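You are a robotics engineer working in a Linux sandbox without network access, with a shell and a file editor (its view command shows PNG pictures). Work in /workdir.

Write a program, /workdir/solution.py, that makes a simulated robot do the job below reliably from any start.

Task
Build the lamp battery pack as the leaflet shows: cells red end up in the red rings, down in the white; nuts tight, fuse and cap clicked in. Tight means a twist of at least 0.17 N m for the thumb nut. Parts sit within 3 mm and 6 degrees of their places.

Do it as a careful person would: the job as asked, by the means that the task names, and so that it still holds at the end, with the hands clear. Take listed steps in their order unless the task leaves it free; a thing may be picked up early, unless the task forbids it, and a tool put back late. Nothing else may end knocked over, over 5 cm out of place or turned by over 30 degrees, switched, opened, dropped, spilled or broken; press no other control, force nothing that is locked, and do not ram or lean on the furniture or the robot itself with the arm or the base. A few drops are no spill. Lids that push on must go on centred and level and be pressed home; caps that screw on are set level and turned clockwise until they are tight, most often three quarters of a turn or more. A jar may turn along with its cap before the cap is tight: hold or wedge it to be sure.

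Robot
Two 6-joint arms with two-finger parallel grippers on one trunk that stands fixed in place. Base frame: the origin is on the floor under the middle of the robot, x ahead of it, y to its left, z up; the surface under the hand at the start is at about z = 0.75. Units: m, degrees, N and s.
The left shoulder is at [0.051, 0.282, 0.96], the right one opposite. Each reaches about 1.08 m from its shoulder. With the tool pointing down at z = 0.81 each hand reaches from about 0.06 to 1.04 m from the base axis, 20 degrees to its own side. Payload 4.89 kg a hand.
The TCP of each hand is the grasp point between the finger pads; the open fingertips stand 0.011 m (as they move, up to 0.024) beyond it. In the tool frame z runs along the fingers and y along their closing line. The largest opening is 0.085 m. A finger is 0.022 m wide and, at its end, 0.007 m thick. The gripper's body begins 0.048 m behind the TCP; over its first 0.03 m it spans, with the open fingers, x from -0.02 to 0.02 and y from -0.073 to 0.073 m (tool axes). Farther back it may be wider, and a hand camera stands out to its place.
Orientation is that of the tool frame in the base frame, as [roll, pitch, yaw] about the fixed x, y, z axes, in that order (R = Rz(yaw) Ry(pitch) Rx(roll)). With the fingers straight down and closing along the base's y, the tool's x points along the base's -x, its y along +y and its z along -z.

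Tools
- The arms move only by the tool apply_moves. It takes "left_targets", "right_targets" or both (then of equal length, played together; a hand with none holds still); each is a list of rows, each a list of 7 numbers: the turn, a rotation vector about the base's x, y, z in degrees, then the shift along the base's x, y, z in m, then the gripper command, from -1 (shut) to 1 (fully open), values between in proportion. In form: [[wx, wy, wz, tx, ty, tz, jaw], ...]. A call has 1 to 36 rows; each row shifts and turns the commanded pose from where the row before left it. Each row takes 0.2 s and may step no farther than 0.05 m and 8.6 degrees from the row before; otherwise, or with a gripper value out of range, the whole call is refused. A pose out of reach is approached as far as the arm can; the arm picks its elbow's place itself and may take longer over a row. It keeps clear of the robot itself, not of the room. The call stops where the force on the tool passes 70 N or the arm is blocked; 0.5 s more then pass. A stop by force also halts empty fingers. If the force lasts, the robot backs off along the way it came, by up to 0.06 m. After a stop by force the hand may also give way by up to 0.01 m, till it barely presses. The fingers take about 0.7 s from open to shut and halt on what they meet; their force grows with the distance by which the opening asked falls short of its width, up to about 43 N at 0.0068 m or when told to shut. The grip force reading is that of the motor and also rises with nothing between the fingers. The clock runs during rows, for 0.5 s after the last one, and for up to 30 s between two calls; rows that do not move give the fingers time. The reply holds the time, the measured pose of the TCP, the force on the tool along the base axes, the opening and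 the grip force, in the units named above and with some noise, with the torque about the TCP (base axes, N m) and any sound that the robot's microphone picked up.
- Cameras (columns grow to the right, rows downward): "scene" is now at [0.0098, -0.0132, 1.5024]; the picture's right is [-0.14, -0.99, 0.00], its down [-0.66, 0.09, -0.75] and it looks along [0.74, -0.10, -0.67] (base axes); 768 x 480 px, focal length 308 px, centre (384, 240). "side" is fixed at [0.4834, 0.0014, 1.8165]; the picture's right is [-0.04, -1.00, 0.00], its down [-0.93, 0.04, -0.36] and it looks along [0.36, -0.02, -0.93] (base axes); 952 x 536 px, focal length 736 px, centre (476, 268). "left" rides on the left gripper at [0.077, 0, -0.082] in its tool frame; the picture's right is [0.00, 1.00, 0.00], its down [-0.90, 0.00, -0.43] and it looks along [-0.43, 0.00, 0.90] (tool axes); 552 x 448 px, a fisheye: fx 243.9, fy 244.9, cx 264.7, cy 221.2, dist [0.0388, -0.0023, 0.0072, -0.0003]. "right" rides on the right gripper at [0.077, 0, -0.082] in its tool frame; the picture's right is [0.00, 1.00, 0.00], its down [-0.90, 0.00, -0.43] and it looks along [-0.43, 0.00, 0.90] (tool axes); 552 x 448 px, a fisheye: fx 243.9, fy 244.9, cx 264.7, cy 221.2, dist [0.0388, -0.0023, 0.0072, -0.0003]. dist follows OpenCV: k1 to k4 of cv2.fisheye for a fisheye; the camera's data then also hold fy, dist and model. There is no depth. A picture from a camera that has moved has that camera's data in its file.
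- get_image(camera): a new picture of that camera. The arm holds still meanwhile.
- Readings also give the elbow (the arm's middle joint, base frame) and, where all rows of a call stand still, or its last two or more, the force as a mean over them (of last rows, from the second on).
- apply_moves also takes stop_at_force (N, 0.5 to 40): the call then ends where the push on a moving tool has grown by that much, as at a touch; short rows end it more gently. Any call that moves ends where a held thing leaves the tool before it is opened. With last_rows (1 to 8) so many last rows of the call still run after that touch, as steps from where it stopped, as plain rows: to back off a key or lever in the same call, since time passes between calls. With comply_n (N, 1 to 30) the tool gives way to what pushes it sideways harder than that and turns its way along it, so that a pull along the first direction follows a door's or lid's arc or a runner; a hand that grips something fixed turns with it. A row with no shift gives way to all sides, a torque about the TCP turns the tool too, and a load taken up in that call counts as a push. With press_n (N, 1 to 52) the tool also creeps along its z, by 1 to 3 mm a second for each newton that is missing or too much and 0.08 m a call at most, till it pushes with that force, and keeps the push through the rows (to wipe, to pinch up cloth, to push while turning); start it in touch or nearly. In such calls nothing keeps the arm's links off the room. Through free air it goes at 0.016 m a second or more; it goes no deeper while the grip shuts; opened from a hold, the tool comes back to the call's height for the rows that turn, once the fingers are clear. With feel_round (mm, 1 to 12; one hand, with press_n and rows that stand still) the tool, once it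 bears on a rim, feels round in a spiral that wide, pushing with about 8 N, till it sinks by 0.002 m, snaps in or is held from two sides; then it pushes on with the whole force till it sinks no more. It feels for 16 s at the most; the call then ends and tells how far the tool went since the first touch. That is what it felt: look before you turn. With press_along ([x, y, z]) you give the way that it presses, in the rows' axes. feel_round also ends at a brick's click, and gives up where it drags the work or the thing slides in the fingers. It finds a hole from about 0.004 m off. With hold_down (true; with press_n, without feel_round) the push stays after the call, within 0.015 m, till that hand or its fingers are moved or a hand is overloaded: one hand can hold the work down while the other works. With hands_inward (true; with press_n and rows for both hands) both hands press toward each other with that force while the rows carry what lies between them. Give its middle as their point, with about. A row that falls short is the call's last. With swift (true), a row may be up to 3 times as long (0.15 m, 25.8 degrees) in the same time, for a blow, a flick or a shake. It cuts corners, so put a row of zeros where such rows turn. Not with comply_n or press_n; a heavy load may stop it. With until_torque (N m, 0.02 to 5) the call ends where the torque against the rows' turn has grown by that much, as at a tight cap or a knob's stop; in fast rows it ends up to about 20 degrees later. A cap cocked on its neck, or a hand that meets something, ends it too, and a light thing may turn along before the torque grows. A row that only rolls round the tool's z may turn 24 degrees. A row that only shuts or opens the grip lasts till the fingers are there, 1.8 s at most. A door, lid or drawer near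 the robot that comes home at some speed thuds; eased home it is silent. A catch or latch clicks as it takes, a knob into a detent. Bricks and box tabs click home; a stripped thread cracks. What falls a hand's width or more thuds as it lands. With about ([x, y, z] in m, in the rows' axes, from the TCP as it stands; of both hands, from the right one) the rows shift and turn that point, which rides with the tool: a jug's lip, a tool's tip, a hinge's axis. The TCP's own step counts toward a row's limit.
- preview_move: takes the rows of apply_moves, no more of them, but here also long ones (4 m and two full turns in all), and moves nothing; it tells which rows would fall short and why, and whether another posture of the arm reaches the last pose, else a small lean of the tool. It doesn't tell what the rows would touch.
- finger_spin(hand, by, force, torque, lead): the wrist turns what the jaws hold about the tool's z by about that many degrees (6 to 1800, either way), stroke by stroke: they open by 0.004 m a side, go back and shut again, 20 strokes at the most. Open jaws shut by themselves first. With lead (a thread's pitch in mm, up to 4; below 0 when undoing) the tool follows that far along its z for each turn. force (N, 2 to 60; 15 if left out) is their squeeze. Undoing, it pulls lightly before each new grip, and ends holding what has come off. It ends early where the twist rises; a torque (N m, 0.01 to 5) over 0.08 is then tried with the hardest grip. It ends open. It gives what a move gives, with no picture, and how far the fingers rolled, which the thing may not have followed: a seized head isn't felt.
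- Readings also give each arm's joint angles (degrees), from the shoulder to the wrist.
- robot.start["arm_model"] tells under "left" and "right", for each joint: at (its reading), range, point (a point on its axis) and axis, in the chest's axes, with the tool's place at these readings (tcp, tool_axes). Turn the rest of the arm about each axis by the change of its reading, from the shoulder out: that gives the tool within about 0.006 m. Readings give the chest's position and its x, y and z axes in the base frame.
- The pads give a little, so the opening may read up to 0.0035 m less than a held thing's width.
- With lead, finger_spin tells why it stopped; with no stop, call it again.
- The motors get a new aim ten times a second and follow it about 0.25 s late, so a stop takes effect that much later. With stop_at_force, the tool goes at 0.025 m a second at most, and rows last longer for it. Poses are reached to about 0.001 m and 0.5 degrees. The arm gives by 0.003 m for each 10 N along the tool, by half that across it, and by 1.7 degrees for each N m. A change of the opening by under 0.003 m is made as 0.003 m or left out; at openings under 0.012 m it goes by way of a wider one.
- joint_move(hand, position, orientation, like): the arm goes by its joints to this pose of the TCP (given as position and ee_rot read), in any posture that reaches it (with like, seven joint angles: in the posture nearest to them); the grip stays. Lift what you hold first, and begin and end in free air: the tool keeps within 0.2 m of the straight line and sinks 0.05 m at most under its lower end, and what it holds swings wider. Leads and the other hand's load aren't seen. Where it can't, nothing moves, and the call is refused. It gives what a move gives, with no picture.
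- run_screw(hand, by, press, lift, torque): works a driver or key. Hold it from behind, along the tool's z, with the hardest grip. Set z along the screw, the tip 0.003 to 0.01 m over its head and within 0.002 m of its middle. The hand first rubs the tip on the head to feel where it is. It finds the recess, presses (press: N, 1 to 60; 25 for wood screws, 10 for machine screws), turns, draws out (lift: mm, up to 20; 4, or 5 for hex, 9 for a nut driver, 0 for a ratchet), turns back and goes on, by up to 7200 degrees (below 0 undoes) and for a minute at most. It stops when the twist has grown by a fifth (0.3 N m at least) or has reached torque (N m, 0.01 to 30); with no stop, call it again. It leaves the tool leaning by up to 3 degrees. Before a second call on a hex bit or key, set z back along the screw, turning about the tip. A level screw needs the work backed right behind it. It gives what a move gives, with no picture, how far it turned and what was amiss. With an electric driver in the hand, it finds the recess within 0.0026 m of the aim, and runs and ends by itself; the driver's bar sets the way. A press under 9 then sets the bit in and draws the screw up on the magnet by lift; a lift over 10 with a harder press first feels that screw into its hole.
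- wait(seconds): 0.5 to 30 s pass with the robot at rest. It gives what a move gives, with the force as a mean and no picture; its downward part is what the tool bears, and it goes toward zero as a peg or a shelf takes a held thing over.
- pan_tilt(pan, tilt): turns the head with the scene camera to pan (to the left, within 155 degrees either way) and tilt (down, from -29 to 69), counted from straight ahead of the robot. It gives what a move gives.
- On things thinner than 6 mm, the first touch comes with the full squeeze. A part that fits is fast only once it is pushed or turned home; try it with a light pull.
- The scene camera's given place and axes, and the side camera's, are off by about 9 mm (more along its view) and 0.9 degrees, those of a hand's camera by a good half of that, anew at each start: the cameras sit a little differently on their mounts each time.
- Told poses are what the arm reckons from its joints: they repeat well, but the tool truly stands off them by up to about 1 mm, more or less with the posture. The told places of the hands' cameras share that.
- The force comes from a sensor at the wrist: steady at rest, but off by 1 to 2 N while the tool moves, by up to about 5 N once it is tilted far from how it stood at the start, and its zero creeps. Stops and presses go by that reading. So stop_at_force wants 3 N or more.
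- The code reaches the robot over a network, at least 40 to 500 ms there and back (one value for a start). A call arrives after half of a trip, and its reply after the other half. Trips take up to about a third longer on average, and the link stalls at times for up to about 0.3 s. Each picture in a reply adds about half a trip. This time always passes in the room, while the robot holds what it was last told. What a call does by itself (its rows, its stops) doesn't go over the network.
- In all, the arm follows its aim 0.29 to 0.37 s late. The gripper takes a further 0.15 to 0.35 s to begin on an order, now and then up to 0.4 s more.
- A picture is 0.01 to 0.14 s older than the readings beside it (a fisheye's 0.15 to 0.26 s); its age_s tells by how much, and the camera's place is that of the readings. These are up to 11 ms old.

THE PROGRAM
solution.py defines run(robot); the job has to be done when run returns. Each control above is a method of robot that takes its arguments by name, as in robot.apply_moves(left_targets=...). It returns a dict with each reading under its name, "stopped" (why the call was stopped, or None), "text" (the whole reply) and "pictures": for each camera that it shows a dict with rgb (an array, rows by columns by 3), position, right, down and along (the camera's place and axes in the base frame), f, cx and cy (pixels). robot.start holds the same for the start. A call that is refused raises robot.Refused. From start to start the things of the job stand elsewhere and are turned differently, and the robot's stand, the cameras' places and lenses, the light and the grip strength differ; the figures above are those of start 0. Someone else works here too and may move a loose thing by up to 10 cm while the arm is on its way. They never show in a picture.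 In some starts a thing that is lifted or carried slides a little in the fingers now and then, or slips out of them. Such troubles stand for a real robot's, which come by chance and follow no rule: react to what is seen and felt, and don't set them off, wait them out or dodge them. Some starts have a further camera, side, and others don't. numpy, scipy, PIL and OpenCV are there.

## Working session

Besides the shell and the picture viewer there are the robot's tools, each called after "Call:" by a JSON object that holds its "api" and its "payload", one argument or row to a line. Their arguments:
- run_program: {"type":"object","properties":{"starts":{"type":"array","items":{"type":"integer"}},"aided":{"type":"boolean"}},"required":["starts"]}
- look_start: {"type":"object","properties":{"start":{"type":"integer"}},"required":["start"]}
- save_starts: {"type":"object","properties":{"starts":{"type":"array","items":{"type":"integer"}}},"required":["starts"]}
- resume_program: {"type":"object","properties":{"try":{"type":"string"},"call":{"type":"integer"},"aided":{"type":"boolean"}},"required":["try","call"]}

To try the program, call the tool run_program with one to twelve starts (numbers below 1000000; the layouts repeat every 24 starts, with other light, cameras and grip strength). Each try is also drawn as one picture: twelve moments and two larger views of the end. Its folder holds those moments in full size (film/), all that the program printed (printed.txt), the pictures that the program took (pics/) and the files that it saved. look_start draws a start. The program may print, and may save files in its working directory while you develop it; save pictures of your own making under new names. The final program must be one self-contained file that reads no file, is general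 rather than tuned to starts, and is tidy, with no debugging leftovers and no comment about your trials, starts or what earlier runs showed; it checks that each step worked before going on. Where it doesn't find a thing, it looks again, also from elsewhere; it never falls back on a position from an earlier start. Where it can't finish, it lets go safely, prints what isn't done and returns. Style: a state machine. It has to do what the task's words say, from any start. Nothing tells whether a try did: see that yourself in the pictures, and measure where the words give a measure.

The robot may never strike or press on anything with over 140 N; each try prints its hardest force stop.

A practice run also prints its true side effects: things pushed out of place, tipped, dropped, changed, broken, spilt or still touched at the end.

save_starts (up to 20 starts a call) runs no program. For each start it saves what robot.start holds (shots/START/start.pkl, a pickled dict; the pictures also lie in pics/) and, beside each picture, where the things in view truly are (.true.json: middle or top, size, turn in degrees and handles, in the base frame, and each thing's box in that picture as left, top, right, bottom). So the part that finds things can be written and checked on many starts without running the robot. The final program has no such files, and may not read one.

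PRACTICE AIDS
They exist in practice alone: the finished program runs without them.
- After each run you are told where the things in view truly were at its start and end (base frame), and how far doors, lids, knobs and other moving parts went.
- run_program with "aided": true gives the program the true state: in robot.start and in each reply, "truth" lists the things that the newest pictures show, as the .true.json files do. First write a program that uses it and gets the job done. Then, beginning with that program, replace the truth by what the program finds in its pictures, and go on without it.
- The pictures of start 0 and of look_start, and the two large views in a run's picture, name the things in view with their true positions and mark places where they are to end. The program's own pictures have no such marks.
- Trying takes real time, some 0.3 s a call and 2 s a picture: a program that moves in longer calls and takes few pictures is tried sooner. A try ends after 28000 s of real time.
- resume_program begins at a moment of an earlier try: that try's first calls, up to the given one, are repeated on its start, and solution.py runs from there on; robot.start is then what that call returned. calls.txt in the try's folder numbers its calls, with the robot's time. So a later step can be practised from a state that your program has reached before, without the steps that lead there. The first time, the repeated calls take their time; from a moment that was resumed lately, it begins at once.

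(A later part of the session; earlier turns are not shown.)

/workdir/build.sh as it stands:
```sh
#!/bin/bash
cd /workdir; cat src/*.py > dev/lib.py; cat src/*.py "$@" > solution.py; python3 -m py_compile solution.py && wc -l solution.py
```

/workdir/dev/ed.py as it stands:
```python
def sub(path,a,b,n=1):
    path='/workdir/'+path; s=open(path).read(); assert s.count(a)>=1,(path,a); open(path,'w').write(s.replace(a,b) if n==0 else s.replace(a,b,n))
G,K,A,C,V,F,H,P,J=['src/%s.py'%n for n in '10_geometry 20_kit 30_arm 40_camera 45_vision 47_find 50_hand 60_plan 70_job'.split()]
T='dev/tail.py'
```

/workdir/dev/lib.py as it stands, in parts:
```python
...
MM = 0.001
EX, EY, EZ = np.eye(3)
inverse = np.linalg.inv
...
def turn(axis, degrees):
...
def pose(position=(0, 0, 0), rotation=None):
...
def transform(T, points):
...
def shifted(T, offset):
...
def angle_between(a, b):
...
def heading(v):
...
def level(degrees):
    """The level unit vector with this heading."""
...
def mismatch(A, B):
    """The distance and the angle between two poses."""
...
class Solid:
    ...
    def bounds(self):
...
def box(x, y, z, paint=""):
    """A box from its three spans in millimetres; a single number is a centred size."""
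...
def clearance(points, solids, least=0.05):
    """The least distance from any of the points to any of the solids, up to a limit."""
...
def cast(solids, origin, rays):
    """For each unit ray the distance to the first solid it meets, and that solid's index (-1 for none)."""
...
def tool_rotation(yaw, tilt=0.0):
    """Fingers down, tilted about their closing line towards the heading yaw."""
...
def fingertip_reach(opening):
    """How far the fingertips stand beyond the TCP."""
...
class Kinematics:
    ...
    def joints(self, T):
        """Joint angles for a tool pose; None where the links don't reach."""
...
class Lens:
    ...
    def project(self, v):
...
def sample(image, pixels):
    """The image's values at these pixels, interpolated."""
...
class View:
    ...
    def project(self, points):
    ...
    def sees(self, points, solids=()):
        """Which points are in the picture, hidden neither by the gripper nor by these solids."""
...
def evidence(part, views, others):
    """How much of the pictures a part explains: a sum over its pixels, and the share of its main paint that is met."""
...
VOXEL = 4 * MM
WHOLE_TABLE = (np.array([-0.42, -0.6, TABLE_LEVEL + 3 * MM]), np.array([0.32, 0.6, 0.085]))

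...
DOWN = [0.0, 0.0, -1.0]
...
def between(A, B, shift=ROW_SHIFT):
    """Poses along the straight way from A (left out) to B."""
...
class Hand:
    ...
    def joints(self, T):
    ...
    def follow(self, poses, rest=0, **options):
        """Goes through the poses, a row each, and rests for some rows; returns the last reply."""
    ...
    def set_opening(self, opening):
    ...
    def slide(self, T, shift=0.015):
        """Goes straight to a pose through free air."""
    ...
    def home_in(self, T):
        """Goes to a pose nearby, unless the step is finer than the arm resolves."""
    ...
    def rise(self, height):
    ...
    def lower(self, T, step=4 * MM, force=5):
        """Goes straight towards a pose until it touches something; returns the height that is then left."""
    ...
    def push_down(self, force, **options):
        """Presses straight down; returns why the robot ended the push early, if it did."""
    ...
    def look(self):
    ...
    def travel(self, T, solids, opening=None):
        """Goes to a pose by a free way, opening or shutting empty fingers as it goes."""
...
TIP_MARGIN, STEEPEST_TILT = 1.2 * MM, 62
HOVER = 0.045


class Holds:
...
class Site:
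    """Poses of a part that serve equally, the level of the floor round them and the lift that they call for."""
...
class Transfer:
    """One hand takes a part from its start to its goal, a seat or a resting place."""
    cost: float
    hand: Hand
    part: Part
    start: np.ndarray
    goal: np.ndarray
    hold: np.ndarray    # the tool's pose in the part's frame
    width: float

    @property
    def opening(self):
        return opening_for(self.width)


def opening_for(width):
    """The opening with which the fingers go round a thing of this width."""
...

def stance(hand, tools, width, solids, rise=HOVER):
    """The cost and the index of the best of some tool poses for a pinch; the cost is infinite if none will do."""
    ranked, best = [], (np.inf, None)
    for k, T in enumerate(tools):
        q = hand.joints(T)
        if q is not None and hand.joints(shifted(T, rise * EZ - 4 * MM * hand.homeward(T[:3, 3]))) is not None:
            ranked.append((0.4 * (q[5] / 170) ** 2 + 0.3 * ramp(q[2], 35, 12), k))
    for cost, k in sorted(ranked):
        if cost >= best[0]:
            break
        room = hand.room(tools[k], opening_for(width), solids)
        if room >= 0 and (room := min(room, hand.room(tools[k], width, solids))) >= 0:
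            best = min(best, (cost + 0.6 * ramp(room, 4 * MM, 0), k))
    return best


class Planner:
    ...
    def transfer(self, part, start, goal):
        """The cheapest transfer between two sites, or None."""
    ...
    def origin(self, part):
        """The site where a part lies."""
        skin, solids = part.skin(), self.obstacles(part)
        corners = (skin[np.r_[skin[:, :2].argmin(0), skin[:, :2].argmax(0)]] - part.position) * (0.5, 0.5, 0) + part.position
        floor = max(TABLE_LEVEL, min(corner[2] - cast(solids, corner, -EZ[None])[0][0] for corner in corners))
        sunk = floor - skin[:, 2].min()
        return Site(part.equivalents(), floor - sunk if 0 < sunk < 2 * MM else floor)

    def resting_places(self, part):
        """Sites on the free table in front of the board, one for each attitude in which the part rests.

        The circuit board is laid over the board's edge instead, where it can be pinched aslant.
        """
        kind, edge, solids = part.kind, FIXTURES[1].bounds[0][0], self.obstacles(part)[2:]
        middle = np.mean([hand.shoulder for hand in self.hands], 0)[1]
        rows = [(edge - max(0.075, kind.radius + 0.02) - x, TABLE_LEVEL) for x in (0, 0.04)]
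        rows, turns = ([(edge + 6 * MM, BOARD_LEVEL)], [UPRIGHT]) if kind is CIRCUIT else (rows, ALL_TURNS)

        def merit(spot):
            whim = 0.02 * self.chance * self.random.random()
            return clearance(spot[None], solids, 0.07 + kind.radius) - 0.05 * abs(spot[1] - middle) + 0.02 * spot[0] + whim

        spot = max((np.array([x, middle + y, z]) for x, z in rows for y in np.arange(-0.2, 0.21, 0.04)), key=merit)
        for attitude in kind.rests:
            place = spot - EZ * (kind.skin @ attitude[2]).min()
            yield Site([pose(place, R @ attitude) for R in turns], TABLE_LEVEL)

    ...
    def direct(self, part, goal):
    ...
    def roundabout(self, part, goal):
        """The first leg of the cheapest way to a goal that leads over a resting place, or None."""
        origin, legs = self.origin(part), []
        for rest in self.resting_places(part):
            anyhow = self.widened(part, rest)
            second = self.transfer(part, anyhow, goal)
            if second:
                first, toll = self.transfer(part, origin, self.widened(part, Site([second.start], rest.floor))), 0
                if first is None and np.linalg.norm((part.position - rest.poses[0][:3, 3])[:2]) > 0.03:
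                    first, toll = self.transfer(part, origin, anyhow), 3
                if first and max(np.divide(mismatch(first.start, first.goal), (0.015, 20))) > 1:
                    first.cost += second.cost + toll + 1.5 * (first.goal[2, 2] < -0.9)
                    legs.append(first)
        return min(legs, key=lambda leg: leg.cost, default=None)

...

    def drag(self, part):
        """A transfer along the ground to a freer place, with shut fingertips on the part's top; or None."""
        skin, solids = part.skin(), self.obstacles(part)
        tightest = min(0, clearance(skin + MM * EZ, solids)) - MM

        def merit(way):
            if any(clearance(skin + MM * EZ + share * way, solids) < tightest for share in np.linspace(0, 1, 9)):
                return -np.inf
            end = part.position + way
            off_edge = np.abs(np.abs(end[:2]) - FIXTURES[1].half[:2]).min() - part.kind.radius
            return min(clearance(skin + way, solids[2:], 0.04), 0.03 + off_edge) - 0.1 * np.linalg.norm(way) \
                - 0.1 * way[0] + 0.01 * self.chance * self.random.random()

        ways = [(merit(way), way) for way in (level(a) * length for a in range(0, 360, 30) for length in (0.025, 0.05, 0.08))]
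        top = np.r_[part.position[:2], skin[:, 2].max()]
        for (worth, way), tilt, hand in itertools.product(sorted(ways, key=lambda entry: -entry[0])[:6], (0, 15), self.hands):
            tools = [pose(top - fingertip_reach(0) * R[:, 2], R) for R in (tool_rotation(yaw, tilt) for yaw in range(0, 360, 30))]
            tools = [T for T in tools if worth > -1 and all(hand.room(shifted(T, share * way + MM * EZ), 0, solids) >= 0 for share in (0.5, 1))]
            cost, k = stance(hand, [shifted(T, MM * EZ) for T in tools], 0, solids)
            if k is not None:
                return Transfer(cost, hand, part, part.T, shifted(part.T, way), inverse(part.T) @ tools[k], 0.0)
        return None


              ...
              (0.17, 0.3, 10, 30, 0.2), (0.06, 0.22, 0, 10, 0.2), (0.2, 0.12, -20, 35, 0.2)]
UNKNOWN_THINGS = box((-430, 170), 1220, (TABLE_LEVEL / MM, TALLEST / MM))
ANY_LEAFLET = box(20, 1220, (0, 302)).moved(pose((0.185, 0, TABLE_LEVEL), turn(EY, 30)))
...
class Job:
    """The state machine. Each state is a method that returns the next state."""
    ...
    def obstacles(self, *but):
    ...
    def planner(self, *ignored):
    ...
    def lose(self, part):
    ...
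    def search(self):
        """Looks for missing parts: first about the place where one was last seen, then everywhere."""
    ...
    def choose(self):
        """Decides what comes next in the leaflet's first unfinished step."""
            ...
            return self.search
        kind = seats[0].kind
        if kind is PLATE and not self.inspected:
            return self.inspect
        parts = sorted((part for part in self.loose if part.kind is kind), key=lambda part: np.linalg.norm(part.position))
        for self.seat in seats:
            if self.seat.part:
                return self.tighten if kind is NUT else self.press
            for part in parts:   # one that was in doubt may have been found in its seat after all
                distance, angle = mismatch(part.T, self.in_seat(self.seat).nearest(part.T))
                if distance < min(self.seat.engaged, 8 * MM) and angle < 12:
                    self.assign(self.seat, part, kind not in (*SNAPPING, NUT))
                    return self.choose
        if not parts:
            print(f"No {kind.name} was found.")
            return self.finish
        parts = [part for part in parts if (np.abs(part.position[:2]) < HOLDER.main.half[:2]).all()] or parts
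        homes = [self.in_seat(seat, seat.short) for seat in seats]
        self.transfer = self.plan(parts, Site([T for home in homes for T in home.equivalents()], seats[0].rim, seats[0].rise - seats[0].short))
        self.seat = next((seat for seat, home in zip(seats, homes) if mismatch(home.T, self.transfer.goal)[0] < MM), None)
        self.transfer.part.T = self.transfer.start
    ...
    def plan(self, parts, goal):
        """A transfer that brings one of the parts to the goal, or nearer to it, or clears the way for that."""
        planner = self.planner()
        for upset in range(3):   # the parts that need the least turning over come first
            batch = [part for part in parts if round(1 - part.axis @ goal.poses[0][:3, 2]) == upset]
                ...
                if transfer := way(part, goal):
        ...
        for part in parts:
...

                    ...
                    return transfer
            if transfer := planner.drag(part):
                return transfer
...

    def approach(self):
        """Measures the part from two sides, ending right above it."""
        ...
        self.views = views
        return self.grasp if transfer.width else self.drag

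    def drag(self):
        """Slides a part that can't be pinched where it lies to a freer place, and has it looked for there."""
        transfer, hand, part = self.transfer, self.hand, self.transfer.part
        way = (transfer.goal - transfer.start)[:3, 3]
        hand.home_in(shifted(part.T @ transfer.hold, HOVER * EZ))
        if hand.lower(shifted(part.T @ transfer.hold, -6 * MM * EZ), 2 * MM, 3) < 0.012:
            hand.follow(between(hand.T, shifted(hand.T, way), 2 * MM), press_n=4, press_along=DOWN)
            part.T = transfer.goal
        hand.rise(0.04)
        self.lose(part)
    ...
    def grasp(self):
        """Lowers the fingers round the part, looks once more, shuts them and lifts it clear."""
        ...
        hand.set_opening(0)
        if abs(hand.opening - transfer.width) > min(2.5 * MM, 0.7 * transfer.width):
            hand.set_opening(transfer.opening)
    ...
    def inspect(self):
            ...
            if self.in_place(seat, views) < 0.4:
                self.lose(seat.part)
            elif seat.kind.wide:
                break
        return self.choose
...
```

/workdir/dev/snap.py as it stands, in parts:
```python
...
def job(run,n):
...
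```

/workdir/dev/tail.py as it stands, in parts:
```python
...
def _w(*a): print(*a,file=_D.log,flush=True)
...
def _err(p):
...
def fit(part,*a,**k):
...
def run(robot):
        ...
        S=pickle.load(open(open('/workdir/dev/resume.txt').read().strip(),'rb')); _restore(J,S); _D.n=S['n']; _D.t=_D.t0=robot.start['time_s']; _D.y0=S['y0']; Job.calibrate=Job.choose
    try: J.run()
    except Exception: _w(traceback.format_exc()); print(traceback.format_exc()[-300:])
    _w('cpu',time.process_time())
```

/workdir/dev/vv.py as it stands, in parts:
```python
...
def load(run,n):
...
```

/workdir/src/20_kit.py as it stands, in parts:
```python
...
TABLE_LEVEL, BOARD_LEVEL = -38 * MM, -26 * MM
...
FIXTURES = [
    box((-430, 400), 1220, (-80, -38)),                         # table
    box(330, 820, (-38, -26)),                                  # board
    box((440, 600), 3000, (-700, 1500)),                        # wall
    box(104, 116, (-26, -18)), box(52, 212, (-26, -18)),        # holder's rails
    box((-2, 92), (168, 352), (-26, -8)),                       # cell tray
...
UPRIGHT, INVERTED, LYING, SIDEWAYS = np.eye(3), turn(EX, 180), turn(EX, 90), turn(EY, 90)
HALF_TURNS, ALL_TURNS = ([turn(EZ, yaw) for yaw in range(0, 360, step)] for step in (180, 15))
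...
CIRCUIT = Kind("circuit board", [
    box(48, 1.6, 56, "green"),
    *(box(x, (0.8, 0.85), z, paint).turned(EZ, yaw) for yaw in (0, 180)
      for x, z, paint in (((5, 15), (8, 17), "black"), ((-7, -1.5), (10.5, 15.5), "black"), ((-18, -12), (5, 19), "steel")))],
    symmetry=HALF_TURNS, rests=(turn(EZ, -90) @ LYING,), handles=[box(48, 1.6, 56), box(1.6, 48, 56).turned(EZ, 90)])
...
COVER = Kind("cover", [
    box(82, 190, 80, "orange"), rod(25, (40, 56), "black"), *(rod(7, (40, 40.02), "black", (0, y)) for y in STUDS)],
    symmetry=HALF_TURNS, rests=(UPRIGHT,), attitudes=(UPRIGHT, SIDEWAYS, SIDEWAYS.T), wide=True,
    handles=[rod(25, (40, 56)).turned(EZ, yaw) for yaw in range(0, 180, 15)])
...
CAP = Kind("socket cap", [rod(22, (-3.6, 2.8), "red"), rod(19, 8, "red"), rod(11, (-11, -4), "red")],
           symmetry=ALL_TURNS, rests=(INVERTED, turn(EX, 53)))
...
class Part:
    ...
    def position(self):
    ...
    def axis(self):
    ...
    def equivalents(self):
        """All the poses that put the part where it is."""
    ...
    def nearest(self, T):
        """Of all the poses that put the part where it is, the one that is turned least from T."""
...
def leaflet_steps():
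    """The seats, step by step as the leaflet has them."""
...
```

```bash
cd /workdir/dev && cat > e6.py <<'EOF'
from ed import *
sub(J,'''                self.lose(seat.part)
            elif seat.kind.wide:
''','''                self.lose(seat.part)
            if seat.kind.wide:
''')
sub(T,'''    try: J.run()
''','''    if os.path.exists('/workdir/dev/exp.py'): exec(open('/workdir/dev/exp.py').read(),globals())
    try: J.run()
''')
EOF
python3 e6.py; cat > exp.py <<'EOF'
def _exp(J):
    pcb=[p for p in J.loose if p.kind is CIRCUIT][0]
    J.seat=None; P=J.planner()
    J.transfer=t=P.direct(pcb,Site([pose((-0.26,0.1,0.03),R) for R in ALL_TURNS],TABLE_LEVEL)); pcb.T=t.start
    assert J.approach().__name__=='grasp'; J.grasp(); h=J.hand
    G=pose((-0.26,0.1,0.0),turn(t.goal[:3,0],45)@t.goal[:3,:3])
    if h.joints(G@inverse(h.grip)) is None: G=pose((-0.26,0.1,0.0),turn(t.goal[:3,0],-45)@t.goal[:3,:3])
    h.travel(G@inverse(h.grip),J.obstacles(pcb)); h.lower(shifted(h.T,-0.03*EZ),2*MM,3); h.load=None; h.set_opening(0.03); h.rise(0.05)
    J.lose(pcb); J.search(); pcb=[p for p in J.loose if p.kind is CIRCUIT][0]; _w('EXP found',pcb.position*1e3,pcb.T[:3,:3],_err(pcb))
    for press in (None,8):
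        tools=[pose(pcb.position*(1,1,0)+(TABLE_LEVEL+fingertip_reach(0.048)+2*MM)*EZ,tool_rotation(heading(pcb.T[:3,0])+s)) for s in (90,-90)]
        T=tools[stance(h,tools,0.048,J.obstacles(pcb))[1]]
        h.travel(shifted(T,0.04*EZ),J.obstacles(),0.054); h.lower(shifted(T,-6*MM*EZ),1.5*MM,3); h.look()
        if press: h.push_down(press)
        h.set_opening(0.044); _w('EXP shut',h.opening); h.look(); h.rise(0.035); _w('EXP lifted',h.opening); v=h.look()
        if h.opening>0.046:
            h.slide(shifted(h.T,0.05*EY)); h.slide(shifted(h.T,-0.05*EY)); _w('EXP shaken',h.opening); h.lower(shifted(T,-6*MM*EZ),1.5*MM,3)
        h.set_opening(0.06); h.rise(0.05); J.lose(pcb); J.search(); pcb=[p for p in J.loose if p.kind is CIRCUIT][0]; _w('EXP found',pcb.position*1e3,pcb.T[:3,:3],_err(pcb))
    J.transfer=t=J.planner().drag(pcb); _w('EXP drag',(t.goal-t.start)[:3,3]*1e3); J.approach(); J.drag(); J.search()
    pcb=[p for p in J.loose if p.kind is CIRCUIT][0]; _w('EXP found',pcb.position*1e3,pcb.T[:3,:3],_err(pcb))
Job.calibrate=_exp
EOF
cd ..; ./build.sh dev/tail.py; ls runs/015_start0 | grep '^s0' | head -3; echo /workdir/runs/015_start0/$(ls runs/015_start0 | grep '^s0' | head -1) > dev/resume.txt; cat dev/resume.txt; sed -n 60,70p runs/015_start0/calls.txt | cut -c1-100
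```

```text
1958 solution.py
s0064.pkl
s0085.pkl
s0109.pkl
/workdir/runs/015_start0/s0064.pkl
60 152.4 s get_image
61 155.6 s apply_moves
62 155.7 s get_image
63 159.1 s apply_moves
64 159.1 s get_image
65 195.1 s apply_moves
66 195.1 s get_image
67 199.5 s apply_moves
68 199.6 s get_image
69 201.2 s apply_moves
70 204.3 s apply_moves
```

Call:
{"api": "resume_program", "payload": {
  "try": "015_start0",
  "call": 64,
  "aided": true
}}

```text
start 0: the program ran to its end; ended at 377 s after 86 calls; force stops 1, the hardest at 70 N; side effects: none; picture: runs/016_start0/film.png
truly, at the start (base frame, m): battery cell middle [0.901, -0.186, 0.794], turned 45.0 degrees; battery cell middle [0.915, 0.175, 0.798], turned -90.0 degrees; battery cell middle [0.984, 0.229, 0.794], turned 121.0 degrees; battery cell middle [0.915, 0.275, 0.798], turned -90.0 degrees; battery cell middle [0.871, 0.08, 0.794], turned -113.0 degrees; battery cell middle [0.855, 0.175, 0.798], turned -90.0 degrees; battery cell middle [0.871, 0.345, 0.794], turned 72.0 degrees; battery cell middle [0.855, 0.225, 0.798], turned -90.0 degrees; circuit board middle [0.75, 0.141, 0.794], turned -90.0 degrees; contact plate middle [0.75, -0.28, 0.779], turned -90.0 degrees; pack cover middle [0.907, -0.382, 0.81], turned -127.0 degrees; plug fuse middle [0.741, 0.189, 0.765], turned -23.0 degrees; thumb nut middle [0.758, -0.097, 0.768], turned 17.0 degrees; thumb nut middle [0.783, -0.479, 0.763], turned 180.0 degrees; socket cap middle [0.75, 0.3, 0.777], turned -90.0 degrees; cell holder middle [0.84, -0.06, 0.814], turned -90.0 degrees
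truly, at the end (base frame, m): battery cell middle [0.901, -0.186, 0.794], turned 45.0 degrees; battery cell middle [0.915, 0.175, 0.798], turned -90.0 degrees; battery cell middle [0.984, 0.229, 0.794], turned 121.0 degrees; battery cell middle [0.915, 0.275, 0.798], turned -90.0 degrees; battery cell middle [0.871, 0.08, 0.794], turned -113.0 degrees; battery cell middle [0.855, 0.175, 0.798], turned -90.0 degrees; battery cell middle [0.871, 0.345, 0.794], turned 72.0 degrees; battery cell middle [0.855, 0.225, 0.798], turned -90.0 degrees; circuit board middle [0.537, 0.033, 0.751], turned -172.0 degrees; contact plate middle [0.75, -0.28, 0.779], turned -90.0 degrees; pack cover middle [0.907, -0.382, 0.81], turned -127.0 degrees; plug fuse middle [0.741, 0.189, 0.765], turned -23.0 degrees; thumb nut middle [0.758, -0.097, 0.768], turned 17.0 degrees; thumb nut middle [0.783, -0.479, 0.763], turned 180.0 degrees; socket cap middle [0.75, 0.3, 0.777], turned -90.0 degrees; cell holder middle [0.84, -0.06, 0.814], turned -90.0 degrees
```

```bash
cd /workdir; cat runs/016_start0/printed.txt | tail -5; grep -v "fit \|^==" runs/016_start0/dev.log | cut -c1-200 | tail -75
```

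```text
  94 t240 l rows1  [-262.1   96.2  -14.7] F [0.  0.1 4.9] w44.8  
EXP shut 0.0448
  95 look
  96 t242 l rows6  [-262.5   96.5   17.9] F [-0.3 -0.1  0.3] w44.4  
EXP lifted 0.0444
  97 look
  98 t244 l rows1  [-262.5   96.5   17.8] F [-0.2 -0.3  0.7] w60.4  
  99 t246 l rows8  [-263.1   96.7   67.1] F [-0.1 -0.4  0.1] w60.4  
  100 t249 l rows11  [-278.   107.9  130.1] F [ 0.1 -0.4  0.1] w60.4  
  101 t256 l rows33  [-262.6   97.9  164.1] F [-0.3 -0.6 -0.1] w85.3  
  102 look
  103 t260 l rows14  [-266.9  128.9  161.3] F [0.7 0.4 0.7] w85.3  
  104 look
  105 t264 l rows14  [-262.8   96.5  163.8] F [ 0.  -0.3  0. ] w85.3  
  106 look
  107 t268 l rows14  [-294.8   92.6  160.9] F [ 0.  -0.8  0.2] w85.3  
  108 look
  109 t271 l rows14  [-262.1   96.4  164.1] F [ 0.5 -0.2  0.1] w85.3  
  110 look
   missing []
EXP found [-263.    97.2  -36.7] [[-0.9 -0.  -0.5]
 [ 0.5  0.  -0.9]
 [ 0.  -1.   0. ]] err [-1.  -0.8  0.3] truetilt 90 yaw 150.0
  111 t278 l rows14  [-264.1   97.3   25.2] F [-0.5 -0.1  0.5] w54.5  
  112 t286 l rows31 {'sf': 3} [-263.4   97.1  -17.4] F [ 0.1 -0.3  0.3] w54.5  ['TOUCH 31']
  113 look
  114 t288 l rows6 {'press_n': 8} [-263.1   97.   -17.7] F [-1.7  0.8  9.3] w54.8  
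  115 t289 l rows1  [-262.    96.1  -14.2] F [ 0.3  0.1 -0.5] w43.6  ['stops so far: 1, the hardest at 70 N', 'stopped in row 1 (left hand): the force on the tool passed its limit at 70 N (the reading
EXP shut 0.0436
  116 look
  117 t291 l rows6  [-262.9   96.3   20.9] F [ 0.4 -0.6 -0.4] w43.6  ['stops so far: 1, the hardest at 70 N']
EXP lifted 0.0436
  118 look
  119 t293 l rows1  [-262.9   96.3   20.9] F [-0.4 -0.4  0. ] w60.8  ['stops so far: 1, the hardest at 70 N']
  120 t295 l rows8  [-262.9   96.3   70.3] F [ 0.2 -0.2 -0.3] w60.8  ['stops so far: 1, the hardest at 70 N']
  121 t298 l rows10  [-276.5  107.   130.3] F [ 0.4 -0.1 -0.1] w60.8  ['stops so far: 1, the hardest at 70 N']
  122 t305 l rows33  [-263.6   96.8  164. ] F [ 0.6 -0.2  0. ] w85.3  ['stops so far: 1, the hardest at 70 N']
  123 look
  124 t309 l rows14  [-268.4  129.3  161.2] F [ 0.7 -0.3  0.7] w85.3  ['stops so far: 1, the hardest at 70 N']
  125 look
  126 t312 l rows14  [-263.3   97.8  164. ] F [-0.2  0.1 -0.3] w85.3  ['stops so far: 1, the hardest at 70 N']
  127 look
  128 t316 l rows14  [-295.2   92.1  160.9] F [-0.3 -0.8 -0.1] w85.3  ['stops so far: 1, the hardest at 70 N']
  129 look
  130 t320 l rows14  [-263.    96.9  163.9] F [-0.1 -0.1  0.1] w85.3  ['stops so far: 1, the hardest at 70 N']
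  131 look
   missing []
EXP found [-255.4   92.4  -36.2] [[-0.9 -0.  -0.5]
 [ 0.5  0.  -0.9]
 [ 0.  -1.  -0. ]] err [-0.4 -0.6  0.8] truetilt 90 yaw 24.0
EXP drag [-50.   0.   0.]
  132 t334 l rows36  [-255.4   92.3   43.8] F [0.  0.  0.2] w0.0  ['stops so far: 1, the hardest at 70 N']
  133 look
  134 t339 l rows18  [-255.2   92.3   33.9] F [-0.4  0.   0.3] w0.0  ['stops so far: 1, the hardest at 70 N']
  135 look
  136 t340 l rows2  [-255.2   92.2   31.8] F [ 0.1 -0.5  0.2] w0.0  ['stops so far: 1, the hardest at 70 N']
  137 t346 l rows26 {'sf': 3} [-255.1   92.   -12.2] F [-0.6  0.   0.9] w0.0  ['stops so far: 1, the hardest at 70 N', 'TOUCH 25']
  138 t352 l rows25 {'press_n': 4} [-304.6   91.3  -12.3] F [ 2. -1.  4.] w0.0  ['stops so far: 1, the hardest at 70 N']
  139 t354 l rows6  [-305.5   91.7   26.1] F [ 0.4 -0.1 -0.1] w0.0  ['stops so far: 1, the hardest at 70 N']
  140 t357 l rows13  [-329.6  111.3  129.5] F [ 0.2 -0.5  0.6] w0.0  ['stops so far: 1, the hardest at 70 N']
  141 t362 l rows22  [-305.4   92.1  164.8] F [-0.2  0.2 -0.3] w84.8  ['stops so far: 1, the hardest at 70 N']
  142 look
  143 t366 l rows14  [-308.9  124.9  161.1] F [ 0.3 -0.3  0.5] w84.8  ['stops so far: 1, the hardest at 70 N']
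  144 look
  145 t369 l rows14  [-305.9   92.2  163.6] F [ 0.   0.2 -0.1] w84.8  ['stops so far: 1, the hardest at 70 N']
  146 look
  147 t373 l rows14  [-337.7   89.1  161.2] F [ 0.  -0.6  0. ] w84.8  ['stops so far: 1, the hardest at 70 N']
  148 look
  149 t377 l rows14  [-305.5   92.3  164. ] F [ 0.  -0.1 -0.3] w84.8  ['stops so far: 1, the hardest at 70 N']
  150 look
   missing []
EXP found [-303.6   91.8  -36.3] [[-0.9 -0.  -0.5]
 [ 0.5  0.  -0.9]
 [ 0.  -1.   0. ]] err [-0.6 -1.2  0.7] truetilt 90 yaw -172.0
cpu 20.265906147
```

```bash
cd /workdir && grep -v "^==" runs/016_start0/dev.log | cut -c1-200 | sed -n '/EXP found/,/EXP shut/p' | head -12; sed -n '/ 115 /p' runs/016_start0/dev.log; cd dev; python3 - <<'EOF'
from vv import *
ims=[]
for n in (93,95,97,113,116,118):
    v=load('016_start0',n); ims.append(cv2.resize(v.rgb[190:420,130:400],None,fx=1.8,fy=1.8,interpolation=cv2.INTER_CUBIC))
cv2.imwrite('/tmp/vv.png',np.vstack([np.hstack(ims[:3]),np.hstack(ims[3:])])[...,::-1])
EOF
```

```text
EXP found [-262.4   96.8  -36.9] [[-0.9 -0.  -0.5]
 [ 0.5  0.  -0.9]
 [ 0.  -1.   0. ]] err [-0.4 -1.2  0.1] truetilt 90 yaw -121.0
  91 t231 l rows14  [-262.7   96.9   25.4] F [ 0.2 -0.2  0.6] w54.5  
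  92 t238 l rows31 {'sf': 3} [-262.3   96.5  -17.3] F [ 0.1 -0.3  0.4] w54.5  ['TOUCH 31']
  93 look
  94 t240 l rows1  [-262.1   96.2  -14.7] F [0.  0.1 4.9] w44.8  
EXP shut 0.0448
EXP found [-263.    97.2  -36.7] [[-0.9 -0.  -0.5]
 [ 0.5  0.  -0.9]
 [ 0.  -1.   0. ]] err [-1.  -0.8  0.3] truetilt 90 yaw 150.0
  111 t278 l rows14  [-264.1   97.3   25.2] F [-0.5 -0.1  0.5] w54.5  
  115 t289 l rows1  [-262.    96.1  -14.2] F [ 0.3  0.1 -0.5] w43.6  ['stops so far: 1, the hardest at 70 N', 'stopped in row 1 (left hand): the force on the tool passed its limit at 70 N (the readings are from after the stop)']
```

View /tmp/vv.png

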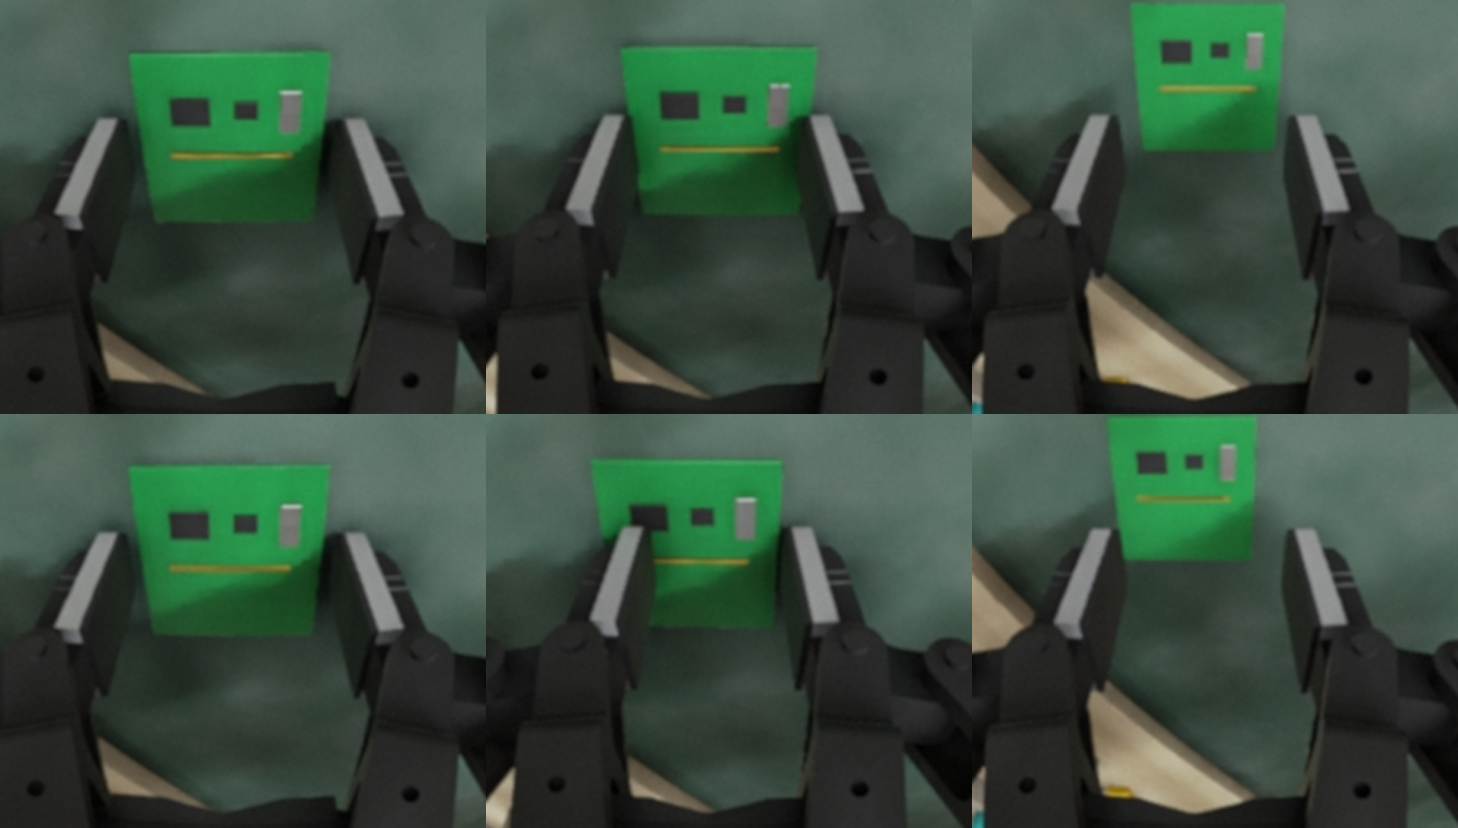

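```bash
cd /workdir/dev && cat > e6.py <<'EOF'
from ed import *
s=open('/workdir/'+P).read()
s=s[:s.index('    def drag(self, part):')]+'''    def drag(self, part, ends):
        """A transfer along the ground to the first end that can be reached with the fingertips on the part's top; or None."""
        kind, solids, top = part.kind, self.obstacles(part), np.r_[part.position[:2], part.skin()[:, 2].max()]
        tightest = min(0, clearance(part.skin() + MM * EZ, solids)) - MM
        width = 0.016 if kind is CIRCUIT and part.lean < 3 else 0.0   # parted fingertips can turn it
        opening = opening_for(width)
        tools = [pose(top - fingertip_reach(opening) * R[:, 2], R)
                 for R in (tool_rotation(heading(part.axis) + yaw, tilt) for tilt in (0, 15) for yaw in range(0, 360, 30))
                 if not width or R[2, 2] < -0.99 and abs(R[:, 1] @ part.axis) < 0.1]
        for end in ends:
            path = [shifted(T, MM * EZ) for T in [part.T] + between(part.T, end, 8 * MM)]
            if all(clearance(transform(T, kind.skin), solids) >= tightest for T in path):
                for hold, hand in itertools.product(inverse(part.T) @ tools, self.hands):
                    if all(stance(hand, [T @ hold], opening, solids)[1] is not None for T in path):
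                        return Transfer(0, hand, part, part.T, end, hold, width, drags=True)
        return None

    def over_edge(self, part, goal):
        """A drag that leaves the top end of the flat circuit board over the front edge of what it lies on; or None."""
        ground = FIXTURES[1] if part.position[2] > BOARD_LEVEL - 3 * MM else FIXTURES[0]
        R = turn(EZ, 180 - heading(part.axis)) @ part.T[:3, :3]
        ends = (pose((ground.bounds[0][0] + EDGE_INSET, part.position[1] + aside, part.position[2]), R)
                for aside in sorted(np.arange(-0.3, 0.31, 0.02), key=abs))
        return self.drag(part, (T for T in ends if differ(T, part.T) and abs(T[1, 3]) < ground.half[1] - 0.04
                                and self.transfer(part, Site(Part(part.kind, T).equivalents(), ground.bounds[0][2]), goal)))

    def into_the_open(self, part):
        """A drag to a place with more room round it, or None."""
        skin, solids = part.skin(), self.obstacles(part)[2:]

        def merit(way):
            off_edge = np.abs(np.abs(part.position + way)[:2] - FIXTURES[1].half[:2]).min() - part.kind.radius
            whim = 0.01 * self.chance * self.random.random()
            return min(clearance(skin + way, solids, 0.04), 0.03 + off_edge) - 0.1 * (np.linalg.norm(way) + way[0]) + whim

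        ways = [level(yaw) * length for yaw in range(0, 360, 30) for length in (0.025, 0.05, 0.08)]
        return self.drag(part, (shifted(part.T, way) for way in sorted(ways, key=merit, reverse=True)))


'''
open('/workdir/'+P,'w').write(s)
sub(P,"HOVER = 0.045\n","HOVER = 0.045\nEDGE_INSET = 6 * MM   # how far the middle of an overhanging part stays back from the edge\n")
sub(P,'edge + 6 * MM','edge + EDGE_INSET')
sub(P,'''    width: float

''','''    width: float
    drags: bool = False     # the part is not pinched but slid along the ground

''')
sub(P,'max(np.divide(mismatch(first.start, first.goal), (0.015, 20))) > 1','differ(first.start, first.goal)')
sub(P,'''def stance(''','''def differ(A, B):
    """Whether a move from one pose to the other is worth making."""
    distance, angle = mismatch(A, B)
    return distance > 0.015 or angle > 12


def stance(''')
sub(P,'''        corners = (skin[np.r_[skin[:, :2].argmin(0), skin[:, :2].argmax(0)]] - part.position) * (0.5, 0.5, 0) + part.position
        floor = max(TABLE_LEVEL, min(corner[2] - cast(solids, corner, -EZ[None])[0][0] for corner in corners))
        sunk = floor - skin[:, 2].min()
        return Site(part.equivalents(), floor - sunk if 0 < sunk < 2 * MM else floor)
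''','''        ends = skin[np.r_[skin[:, :2].argmin(0), skin[:, :2].argmax(0)]]
        spots = (ends - part.position) * (0.5, 0.5, 0) + part.position + 2 * MM * EZ
        floor, lowest = min(spot[2] - cast(solids, spot, -EZ[None])[0][0] for spot in spots), skin[:, 2].min()
        return Site(part.equivalents(), lowest if abs(floor - lowest) < 2 * MM else floor)
''')
sub(J,'''        for part in parts:
            def nearness(other):''','''        for part in parts:
            if part.kind is CIRCUIT and abs(part.axis[2]) < 0.05 and (transfer := planner.over_edge(part, goal)):
                return transfer

            def nearness(other):''')
sub(J,'planner.drag(part)','planner.into_the_open(part)')
sub(J,'return self.grasp if transfer.width else self.drag','return self.drag if transfer.drags else self.grasp')
sub(J,'''        way = (transfer.goal - transfer.start)[:3, 3]
        hand.home_in(shifted(part.T @ transfer.hold, HOVER * EZ))
        if hand.lower(shifted(part.T @ transfer.hold, -6 * MM * EZ), 2 * MM, 3) < 0.012:
            hand.follow(between(hand.T, shifted(hand.T, way), 2 * MM), press_n=4, press_along=DOWN)
            part.T = transfer.goal
''','''        top, depth = part.T @ transfer.hold, np.ptp(part.skin()[:, 2]) / 2 + 4 * MM
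        hand.home_in(shifted(top, HOVER * EZ))
        if hand.lower(shifted(top, -depth * EZ), 2 * MM, 3) < depth + 4 * MM:
            end = transfer.goal @ transfer.hold
            hand.follow(between(hand.T, shifted(end, (hand.T - end)[2, 3] * EZ), 2 * MM), press_n=4, press_along=DOWN)
            part.T = transfer.goal
''')
sub(J,'''"""Slides a part that can't be pinched where it lies to a freer place, and has it looked for there."""''','''"""Slides a part that can't be pinched where it lies to a better place, and has it looked for there."""''')
sub(J,'> min(2.5 * MM, 0.7 * transfer.width):','> min(2 * MM + 0.04 * transfer.width, 0.7 * transfer.width):')
EOF
python3 e6.py; rm exp.py; cd ..; ./build.sh dev/tail.py; cat > dev/t_tmp.py <<'EOF'
from snap import *
import glob
n=[int(f[-8:-4]) for f in sorted(glob.glob('/workdir/runs/015_start0/s0*.pkl'))]
for k in n:
    J=job('015_start0',k)
    if sum(s.part is not None for s in J.seats)==8: break
print('call',k); rng=np.random.default_rng(1)
def tilt(T): return angle_between(T[:3,2],-EZ)
for trial in range(16):
    J=job('015_start0',k); p=[p for p in J.loose if p.kind is CIRCUIT][0]
    while True:
        xy=np.array([-0.07,0.17])+rng.normal(size=2)*(0.06 if trial<13 else 0.15); z=BOARD_LEVEL if xy[0]>-0.16 else TABLE_LEVEL
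        p.T=pose((*xy,z+0.0008),turn(EZ,rng.uniform(0,360))@LYING)
        if clearance(p.skin()+MM*EZ,J.obstacles(p))>0: break
    out=[f'{p.position*1e3} {heading(p.axis):.0f}']; t0=time.time()
    for i in range(5):
        try: st=J.choose()
        except Setback as e: out.append('FAIL '+str(e)); break
        t=J.transfer; out.append(f"{t.part.kind.name[:4]} {'drag' if t.drags else 'pick'}{t.hand.side[0]} {tilt(t.start@t.hold):.0f}>{tilt(t.goal@t.hold):.0f} to {np.round(t.goal[:3,3]*1e3)} c{t.cost:.1f}")
        t.part.T=t.goal
        if J.seat: break
    print('%.0fs'%(time.time()-t0),*out,sep=' | ',flush=True)
EOF
cd dev; export OMP_NUM_THREADS=1 OPENBLAS_NUM_THREADS=1; python3 t_tmp.py
```

```text
1985 solution.py
call 236
2s | [-148.19  224.32  -25.2 ] 62 | circ dragr 0>0 to [-159.  224.  -25.] c0.0 | circ pickl 45>45 to [ 1. 80. 12.] c4.9
0s | [-116.91  154.57  -25.2 ] -180 | circ dragl 0>0 to [-159.  155.  -25.] c0.0 | circ pickl 45>45 to [ 1. 80. 12.] c4.9
0s | [-232.67   56.66  -37.2 ] 105 | circ dragr 0>0 to [-424.   57.  -37.] c0.0 | circ pickl 45>45 to [ 1. 80. 12.] c4.9
0s | [-30.22 139.16 -25.2 ] 75 | circ dragr 0>0 to [-159.  139.  -25.] c0.0 | circ pickl 45>45 to [ 1. 80. 12.] c4.9
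0s | [-128.93  103.56  -25.2 ] 11 | circ dragr 0>0 to [-159.  104.  -25.] c0.0 | circ pickl 45>45 to [ 1. 80. 12.] c4.9
0s | [-87.85 121.35 -25.2 ] 122 | circ dragr 0>0 to [-159.  121.  -25.] c0.0 | circ pickl 45>45 to [ 1. 80. 12.] c4.9
2s | [-158.91  163.4   -25.2 ] 148 | circ dragr 0>0 to [-159.  163.  -25.] c0.0 | circ pickl 45>45 to [ 1. 80. 12.] c4.9
0s | [-75.69 154.47 -25.2 ] 62 | circ dragr 0>0 to [-159.  154.  -25.] c0.0 | circ pickl 45>45 to [ 1. 80. 12.] c4.9
0s | [-205.05  161.68  -37.2 ] 47 | circ dragr 0>0 to [-424.  162.  -37.] c0.0 | circ pickl 45>45 to [ 1. 80. 12.] c5.0
2s | [-155.52  189.97  -25.2 ] 65 | circ dragr 0>0 to [-159.  190.  -25.] c0.0 | circ pickl 45>45 to [ 1. 80. 12.] c4.9
0s | [-217.97  207.01  -37.2 ] 42 | circ dragr 0>0 to [-424.  207.  -37.] c0.0 | circ pickl 45>45 to [ 1. 80. 12.] c5.0
0s | [-130.06   94.96  -25.2 ] 12 | circ dragr 0>0 to [-159.   95.  -25.] c0.0 | circ pickl 45>45 to [ 1. 80. 12.] c4.9
0s | [-120.44  139.64  -25.2 ] 118 | circ dragr 0>0 to [-159.  140.  -25.] c0.0 | circ pickl 45>45 to [ 1. 80. 12.] c4.9
0s | [-96.48  43.3  -25.2 ] -120 | circ dragl 0>0 to [-159.   43.  -25.] c0.0 | circ pickl 45>45 to [ 1. 80. 12.] c4.9
0s | [-212.56  170.98  -37.2 ] -62 | circ dragl 0>0 to [-424.  171.  -37.] c0.0 | circ pickl 45>45 to [ 1. 80. 12.] c5.0
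0s | [-233.93  388.54  -37.2 ] -42 | circ dragl 0>0 to [-424.  389.  -37.] c0.0 | circ pickr 60>30 to [ 1. 80. 12.] c5.1
```

```bash
cd /workdir/dev && cat > t_tmp.py <<'EOF'
from vv import *
import glob
ims=[]
for run in ('015_start0','015_start3','015_start7','015_start12','015_start21','015_start38'):
    ns=sorted(int(f[-8:-4]) for f in glob.glob(f'/workdir/runs/{run}/v00*.pkl'))
    xs,ys=np.arange(-0.48,-0.38,0.0005),np.arange(-0.5,0.5,0.002)
    plane=np.stack(np.meshgrid(xs,ys,[TABLE_LEVEL],indexing='ij'),-1)[:,:,0]
    acc=np.zeros(plane.shape); best=np.full(plane.shape[:2],9.)
    for n in ns:
        if not(17<n<64): continue
        v=load(run,n)
        if np.allclose(v.hand.mount,np.eye(4)): continue
        ok=v.sees(plane.reshape(-1,3)).reshape(plane.shape[:2]); d=np.linalg.norm(plane-v.eye,axis=-1); ok&=d<best
        acc[ok]=sample(v.rgb,v.project(plane))[ok]; best[ok]=d[ok]
    im=acc.astype(np.uint8); im[100,::6]=(255,0,0); ims.append(im)
cv2.imwrite('/tmp/vv.png',np.vstack([np.hstack(ims[:2]),np.hstack(ims[2:4]),np.hstack(ims[4:])])[...,::-1])
EOF
python3 t_tmp.py
```

```text
(no output)
```

View /tmp/vv.png

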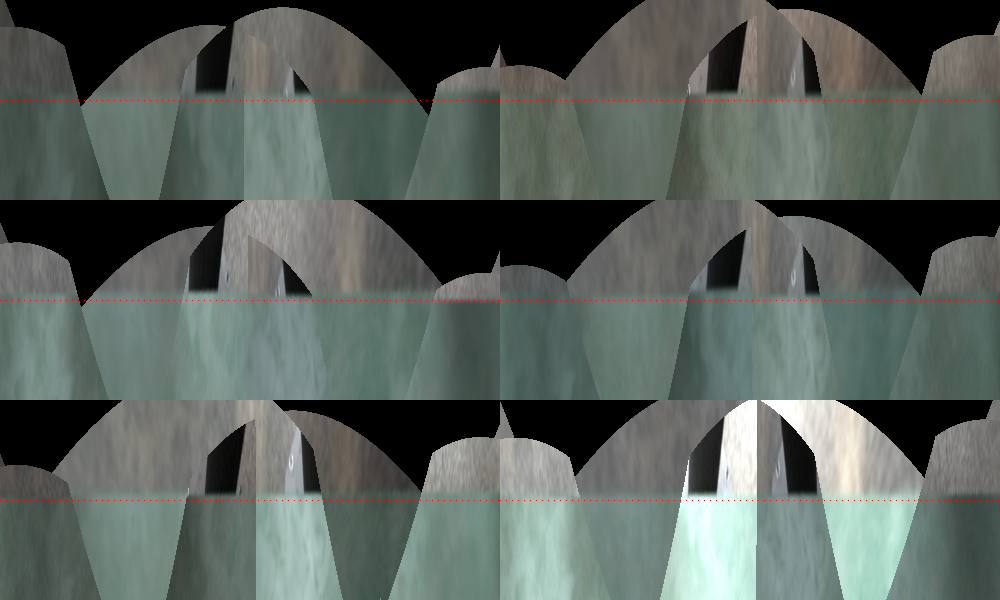

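```bash
cd /workdir/dev && python3 - <<'EOF'
from ed import *
sub(K,'box((-430, 400), 1220','box((-434, 400), 1220')
sub(J,'box((-430, 170), 1220','box((-434, 170), 1220')
sub(F,'np.array([-0.42, -0.6,','np.array([-0.44, -0.6,')
EOF
cd ..; ./build.sh dev/tail.py; cd dev; cat t_find.py; cat > t_tmp.py <<'EOF'
from vv import *
import re,lib
# single-view and three-view mets of fitted parts, with the present models
for s in (0,1,2,7,9,11,12,15,21,23,38):
    run=f'015_start{s}'; st=None; out=[]; insp=[]
    for l in open(f'/workdir/runs/{run}/dev.log'):
        if l.startswith('== '): st=l.split()[1]
        m=re.match(r'  (\d+) look',l)
        if m and st=='inspect': insp.append(int(m[1]))
        if m and st=='verify':
            v=load(run,int(m[1])); p=v.fitted[-1]
            if p.kind in(CIRCUIT,CAP):
                home=[x for st_ in leaflet_steps() for x in st_ if x.kind is p.kind][0].home
                base=v.holder.T if p.kind is CIRCUIT else [q for q in v.fitted if q.kind is COVER][0].T@pose((0,0,-0.026))
                q=Part(p.kind,Part(p.kind,base@home).nearest(p.T)); T=q.T; met=fit(q,[v],v.others(p),1,1.5,(3,2)); out.append(f'{p.kind.name[:4]} {met:.2f} d{mismatch(q.T,T)[0]*1e3:.1f}')
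    if insp:
        V=[load(run,n) for n in insp[:3]]; p=[p for p in V[0].fitted if p.kind is CIRCUIT][0]; r=[]
        for R in(UPRIGHT,turn(EY,180)):
            q=Part(CIRCUIT,p.T@pose(rotation=R)); r.append(f'{fit(q,V,V[0].others(p),1,1.5,(3,2)):.2f}/{evidence(q,V,V[0].others(p))[0]:.0f}')
        out.append('insp PCB up/down '+' '.join(r))
    print(s,out,flush=True)
EOF
export OMP_NUM_THREADS=1 OPENBLAS_NUM_THREADS=1; python3 t_tmp.py
```

```text
1985 solution.py
from off import *
import lib; lib.DEBUG=len(sys.argv)==2
CAL=pickle.load(open('cal009.pkl','rb'))
NAME={'battery cell':CELL,'circuit board':CIRCUIT,'contact plate':PLATE,'pack cover':COVER,'plug fuse':FUSE,'thumb nut':NUT,'socket cap':CAP}
def mid(p):
    k=p.kind.skin; return transform(p.T,(k.min(0)+k.max(0))/2)
def load(s):
    D=pickle.load(open(f'/workdir/runs/009_start{s}/log.pkl','rb')); hands,V=views_of(D['log'])
    for h in hands.values(): h.jig,h.mount,h.grey=CAL[s,h.side]
    for v in V: v.settle()
    return D,hands,V
if __name__=='__main__':
  for s in map(int,sys.argv[1:]):
    D,hands,V=load(s); t=time.time()
    others=FIXTURES+Part(HOLDER,pose()).solids()
    lf=find_leaflet(V,others); t1=time.time()
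    if lf: others=others+lf.solids()
    found=discover([k for k in KINDS for _ in range(k.count)],V,others)
    msg=[]
    for tr in D['log'][0]['truth']:
        if tr['name'] not in NAME: continue
        c=truthT(tr,D['y0']); P=[p for p in found if p.kind is NAME[tr['name']]]
        if not P: msg.append('MISSING '+tr['name']); continue
        p=min(P,key=lambda p:np.linalg.norm(mid(p)-c)); e=(mid(p)-c)*1e3; tl=angle_between(p.axis,EZ); dt=abs(tl-tr['tilt'])
        if p.kind is NUT: dt=min(dt,abs(180-tl-tr['tilt']))
        if p.kind in (FUSE,COVER,PLATE,CIRCUIT):
            dy=heading(p.T[:3,0])-tr['yaw']; e_=(dy%180-90) if p.kind is not FUSE else (heading(p.axis)-tr['yaw'])%360-180; msg+=[f'{p.kind.name} yaw {e_:.0f}']*int(abs(e_)>2.5)
        if np.abs(e).max()>2.5 or dt>4: msg.append(f"{p.kind.name} {e.round(1)} tilt {tl:.0f}/{tr['tilt']}")
    print(s,len(found),'leaflet',None if lf is None else ((lf.position*1e3).round(),rotation_vector(lf.T[:3,:3]).round(1)),'%.0fs %.0fs'%(t1-t,time.time()-t1),msg,flush=True)
    pickle.dump([(p.kind.name,p.T) for p in found+([lf] if lf else [])],open(f'found{s}.pkl','wb'))
0 ['circ 0.38 d1.1', 'sock 0.64 d0.5', 'insp PCB up/down 0.75/510 0.84/484']
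1 ['circ 0.71 d0.5', 'sock 0.66 d1.5', 'insp PCB up/down 0.86/1051 0.82/913']
2 ['circ 0.51 d0.6', 'insp PCB up/down 0.85/949 0.87/731']
7 ['circ 0.59 d0.3', 'sock 0.55 d1.2', 'insp PCB up/down 0.79/508 0.89/265']
9 ['circ 0.69 d1.5', 'sock 0.57 d1.1', 'insp PCB up/down 0.86/942 0.84/707']
11 ['circ 0.56 d0.7', 'sock 0.69 d2.8', 'insp PCB up/down 0.80/515 0.79/353']
12 ['circ 0.61 d0.4', 'sock 0.56 d0.6', 'insp PCB up/down 0.80/774 0.89/565']
15 ['circ 0.48 d0.9', 'insp PCB up/down 0.70/426 0.80/250']
21 ['circ 0.40 d0.6']
23 ['circ 0.56 d0.7', 'sock 0.63 d3.1', 'insp PCB up/down 0.85/1033 0.84/898']
38 ['circ 0.43 d0.6', 'sock 0.65 d1.3', 'insp PCB up/down 0.80/270 0.85/-98']
```

```bash
cd /workdir/dev && cat > t_tmp.py <<'EOF'
from vv import *
ims=[]
for run,ns in (('016_start0',(93,113,135)),('015_start1',None),('015_start7',None)):
    if ns is None:
        import re; st=None; ns=[]
        for l in open(f'/workdir/runs/{run}/dev.log'):
            if l.startswith('== '): st=l.split()[1]
            m=re.match(r'  (\d+) look',l)
            if m and st=='inspect': ns.append(int(m[1]))
    for n in ns[:3]:
        v=load(run,n); p=[p for p in v.fitted+v.loose if p.kind is CIRCUIT][0]; fit(p,[v],v.others(p),1,1,(3,2))
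        side=np.sign((v.eye-p.position)@p.T[:3,1]); xs,zs=np.arange(-30,30,0.2)*MM,np.arange(32,-32,-0.2)*MM
        P=np.stack(np.meshgrid(zs,xs,indexing='ij'),-1); P=np.stack([side*P[...,1],side*0.0008+0*P[...,0],P[...,0]],-1)
        im=sample(v.rgb,v.project(transform(p.T,P))).copy()
        for x,z in (((5, 15), (8, 17)), ((-7, -1.5), (10.5, 15.5)), ((-18, -12), (5, 19)),((-24,24),(-28,28))):
            cv2.rectangle(im,(int((x[0]+30)*5),int((32-z[0])*5)),(int((x[1]+30)*5),int((32-z[1])*5)),(255,0,255),1)
        ims.append(im)
cv2.imwrite('/tmp/vv.png',np.vstack([np.hstack(ims[:3]+ims[3:4]+ims[5:6]),np.hstack(ims[4:5]+ims[6:9]+ims[:1])])[...,::-1])
EOF
python3 t_tmp.py
```

```text
(no output)
```

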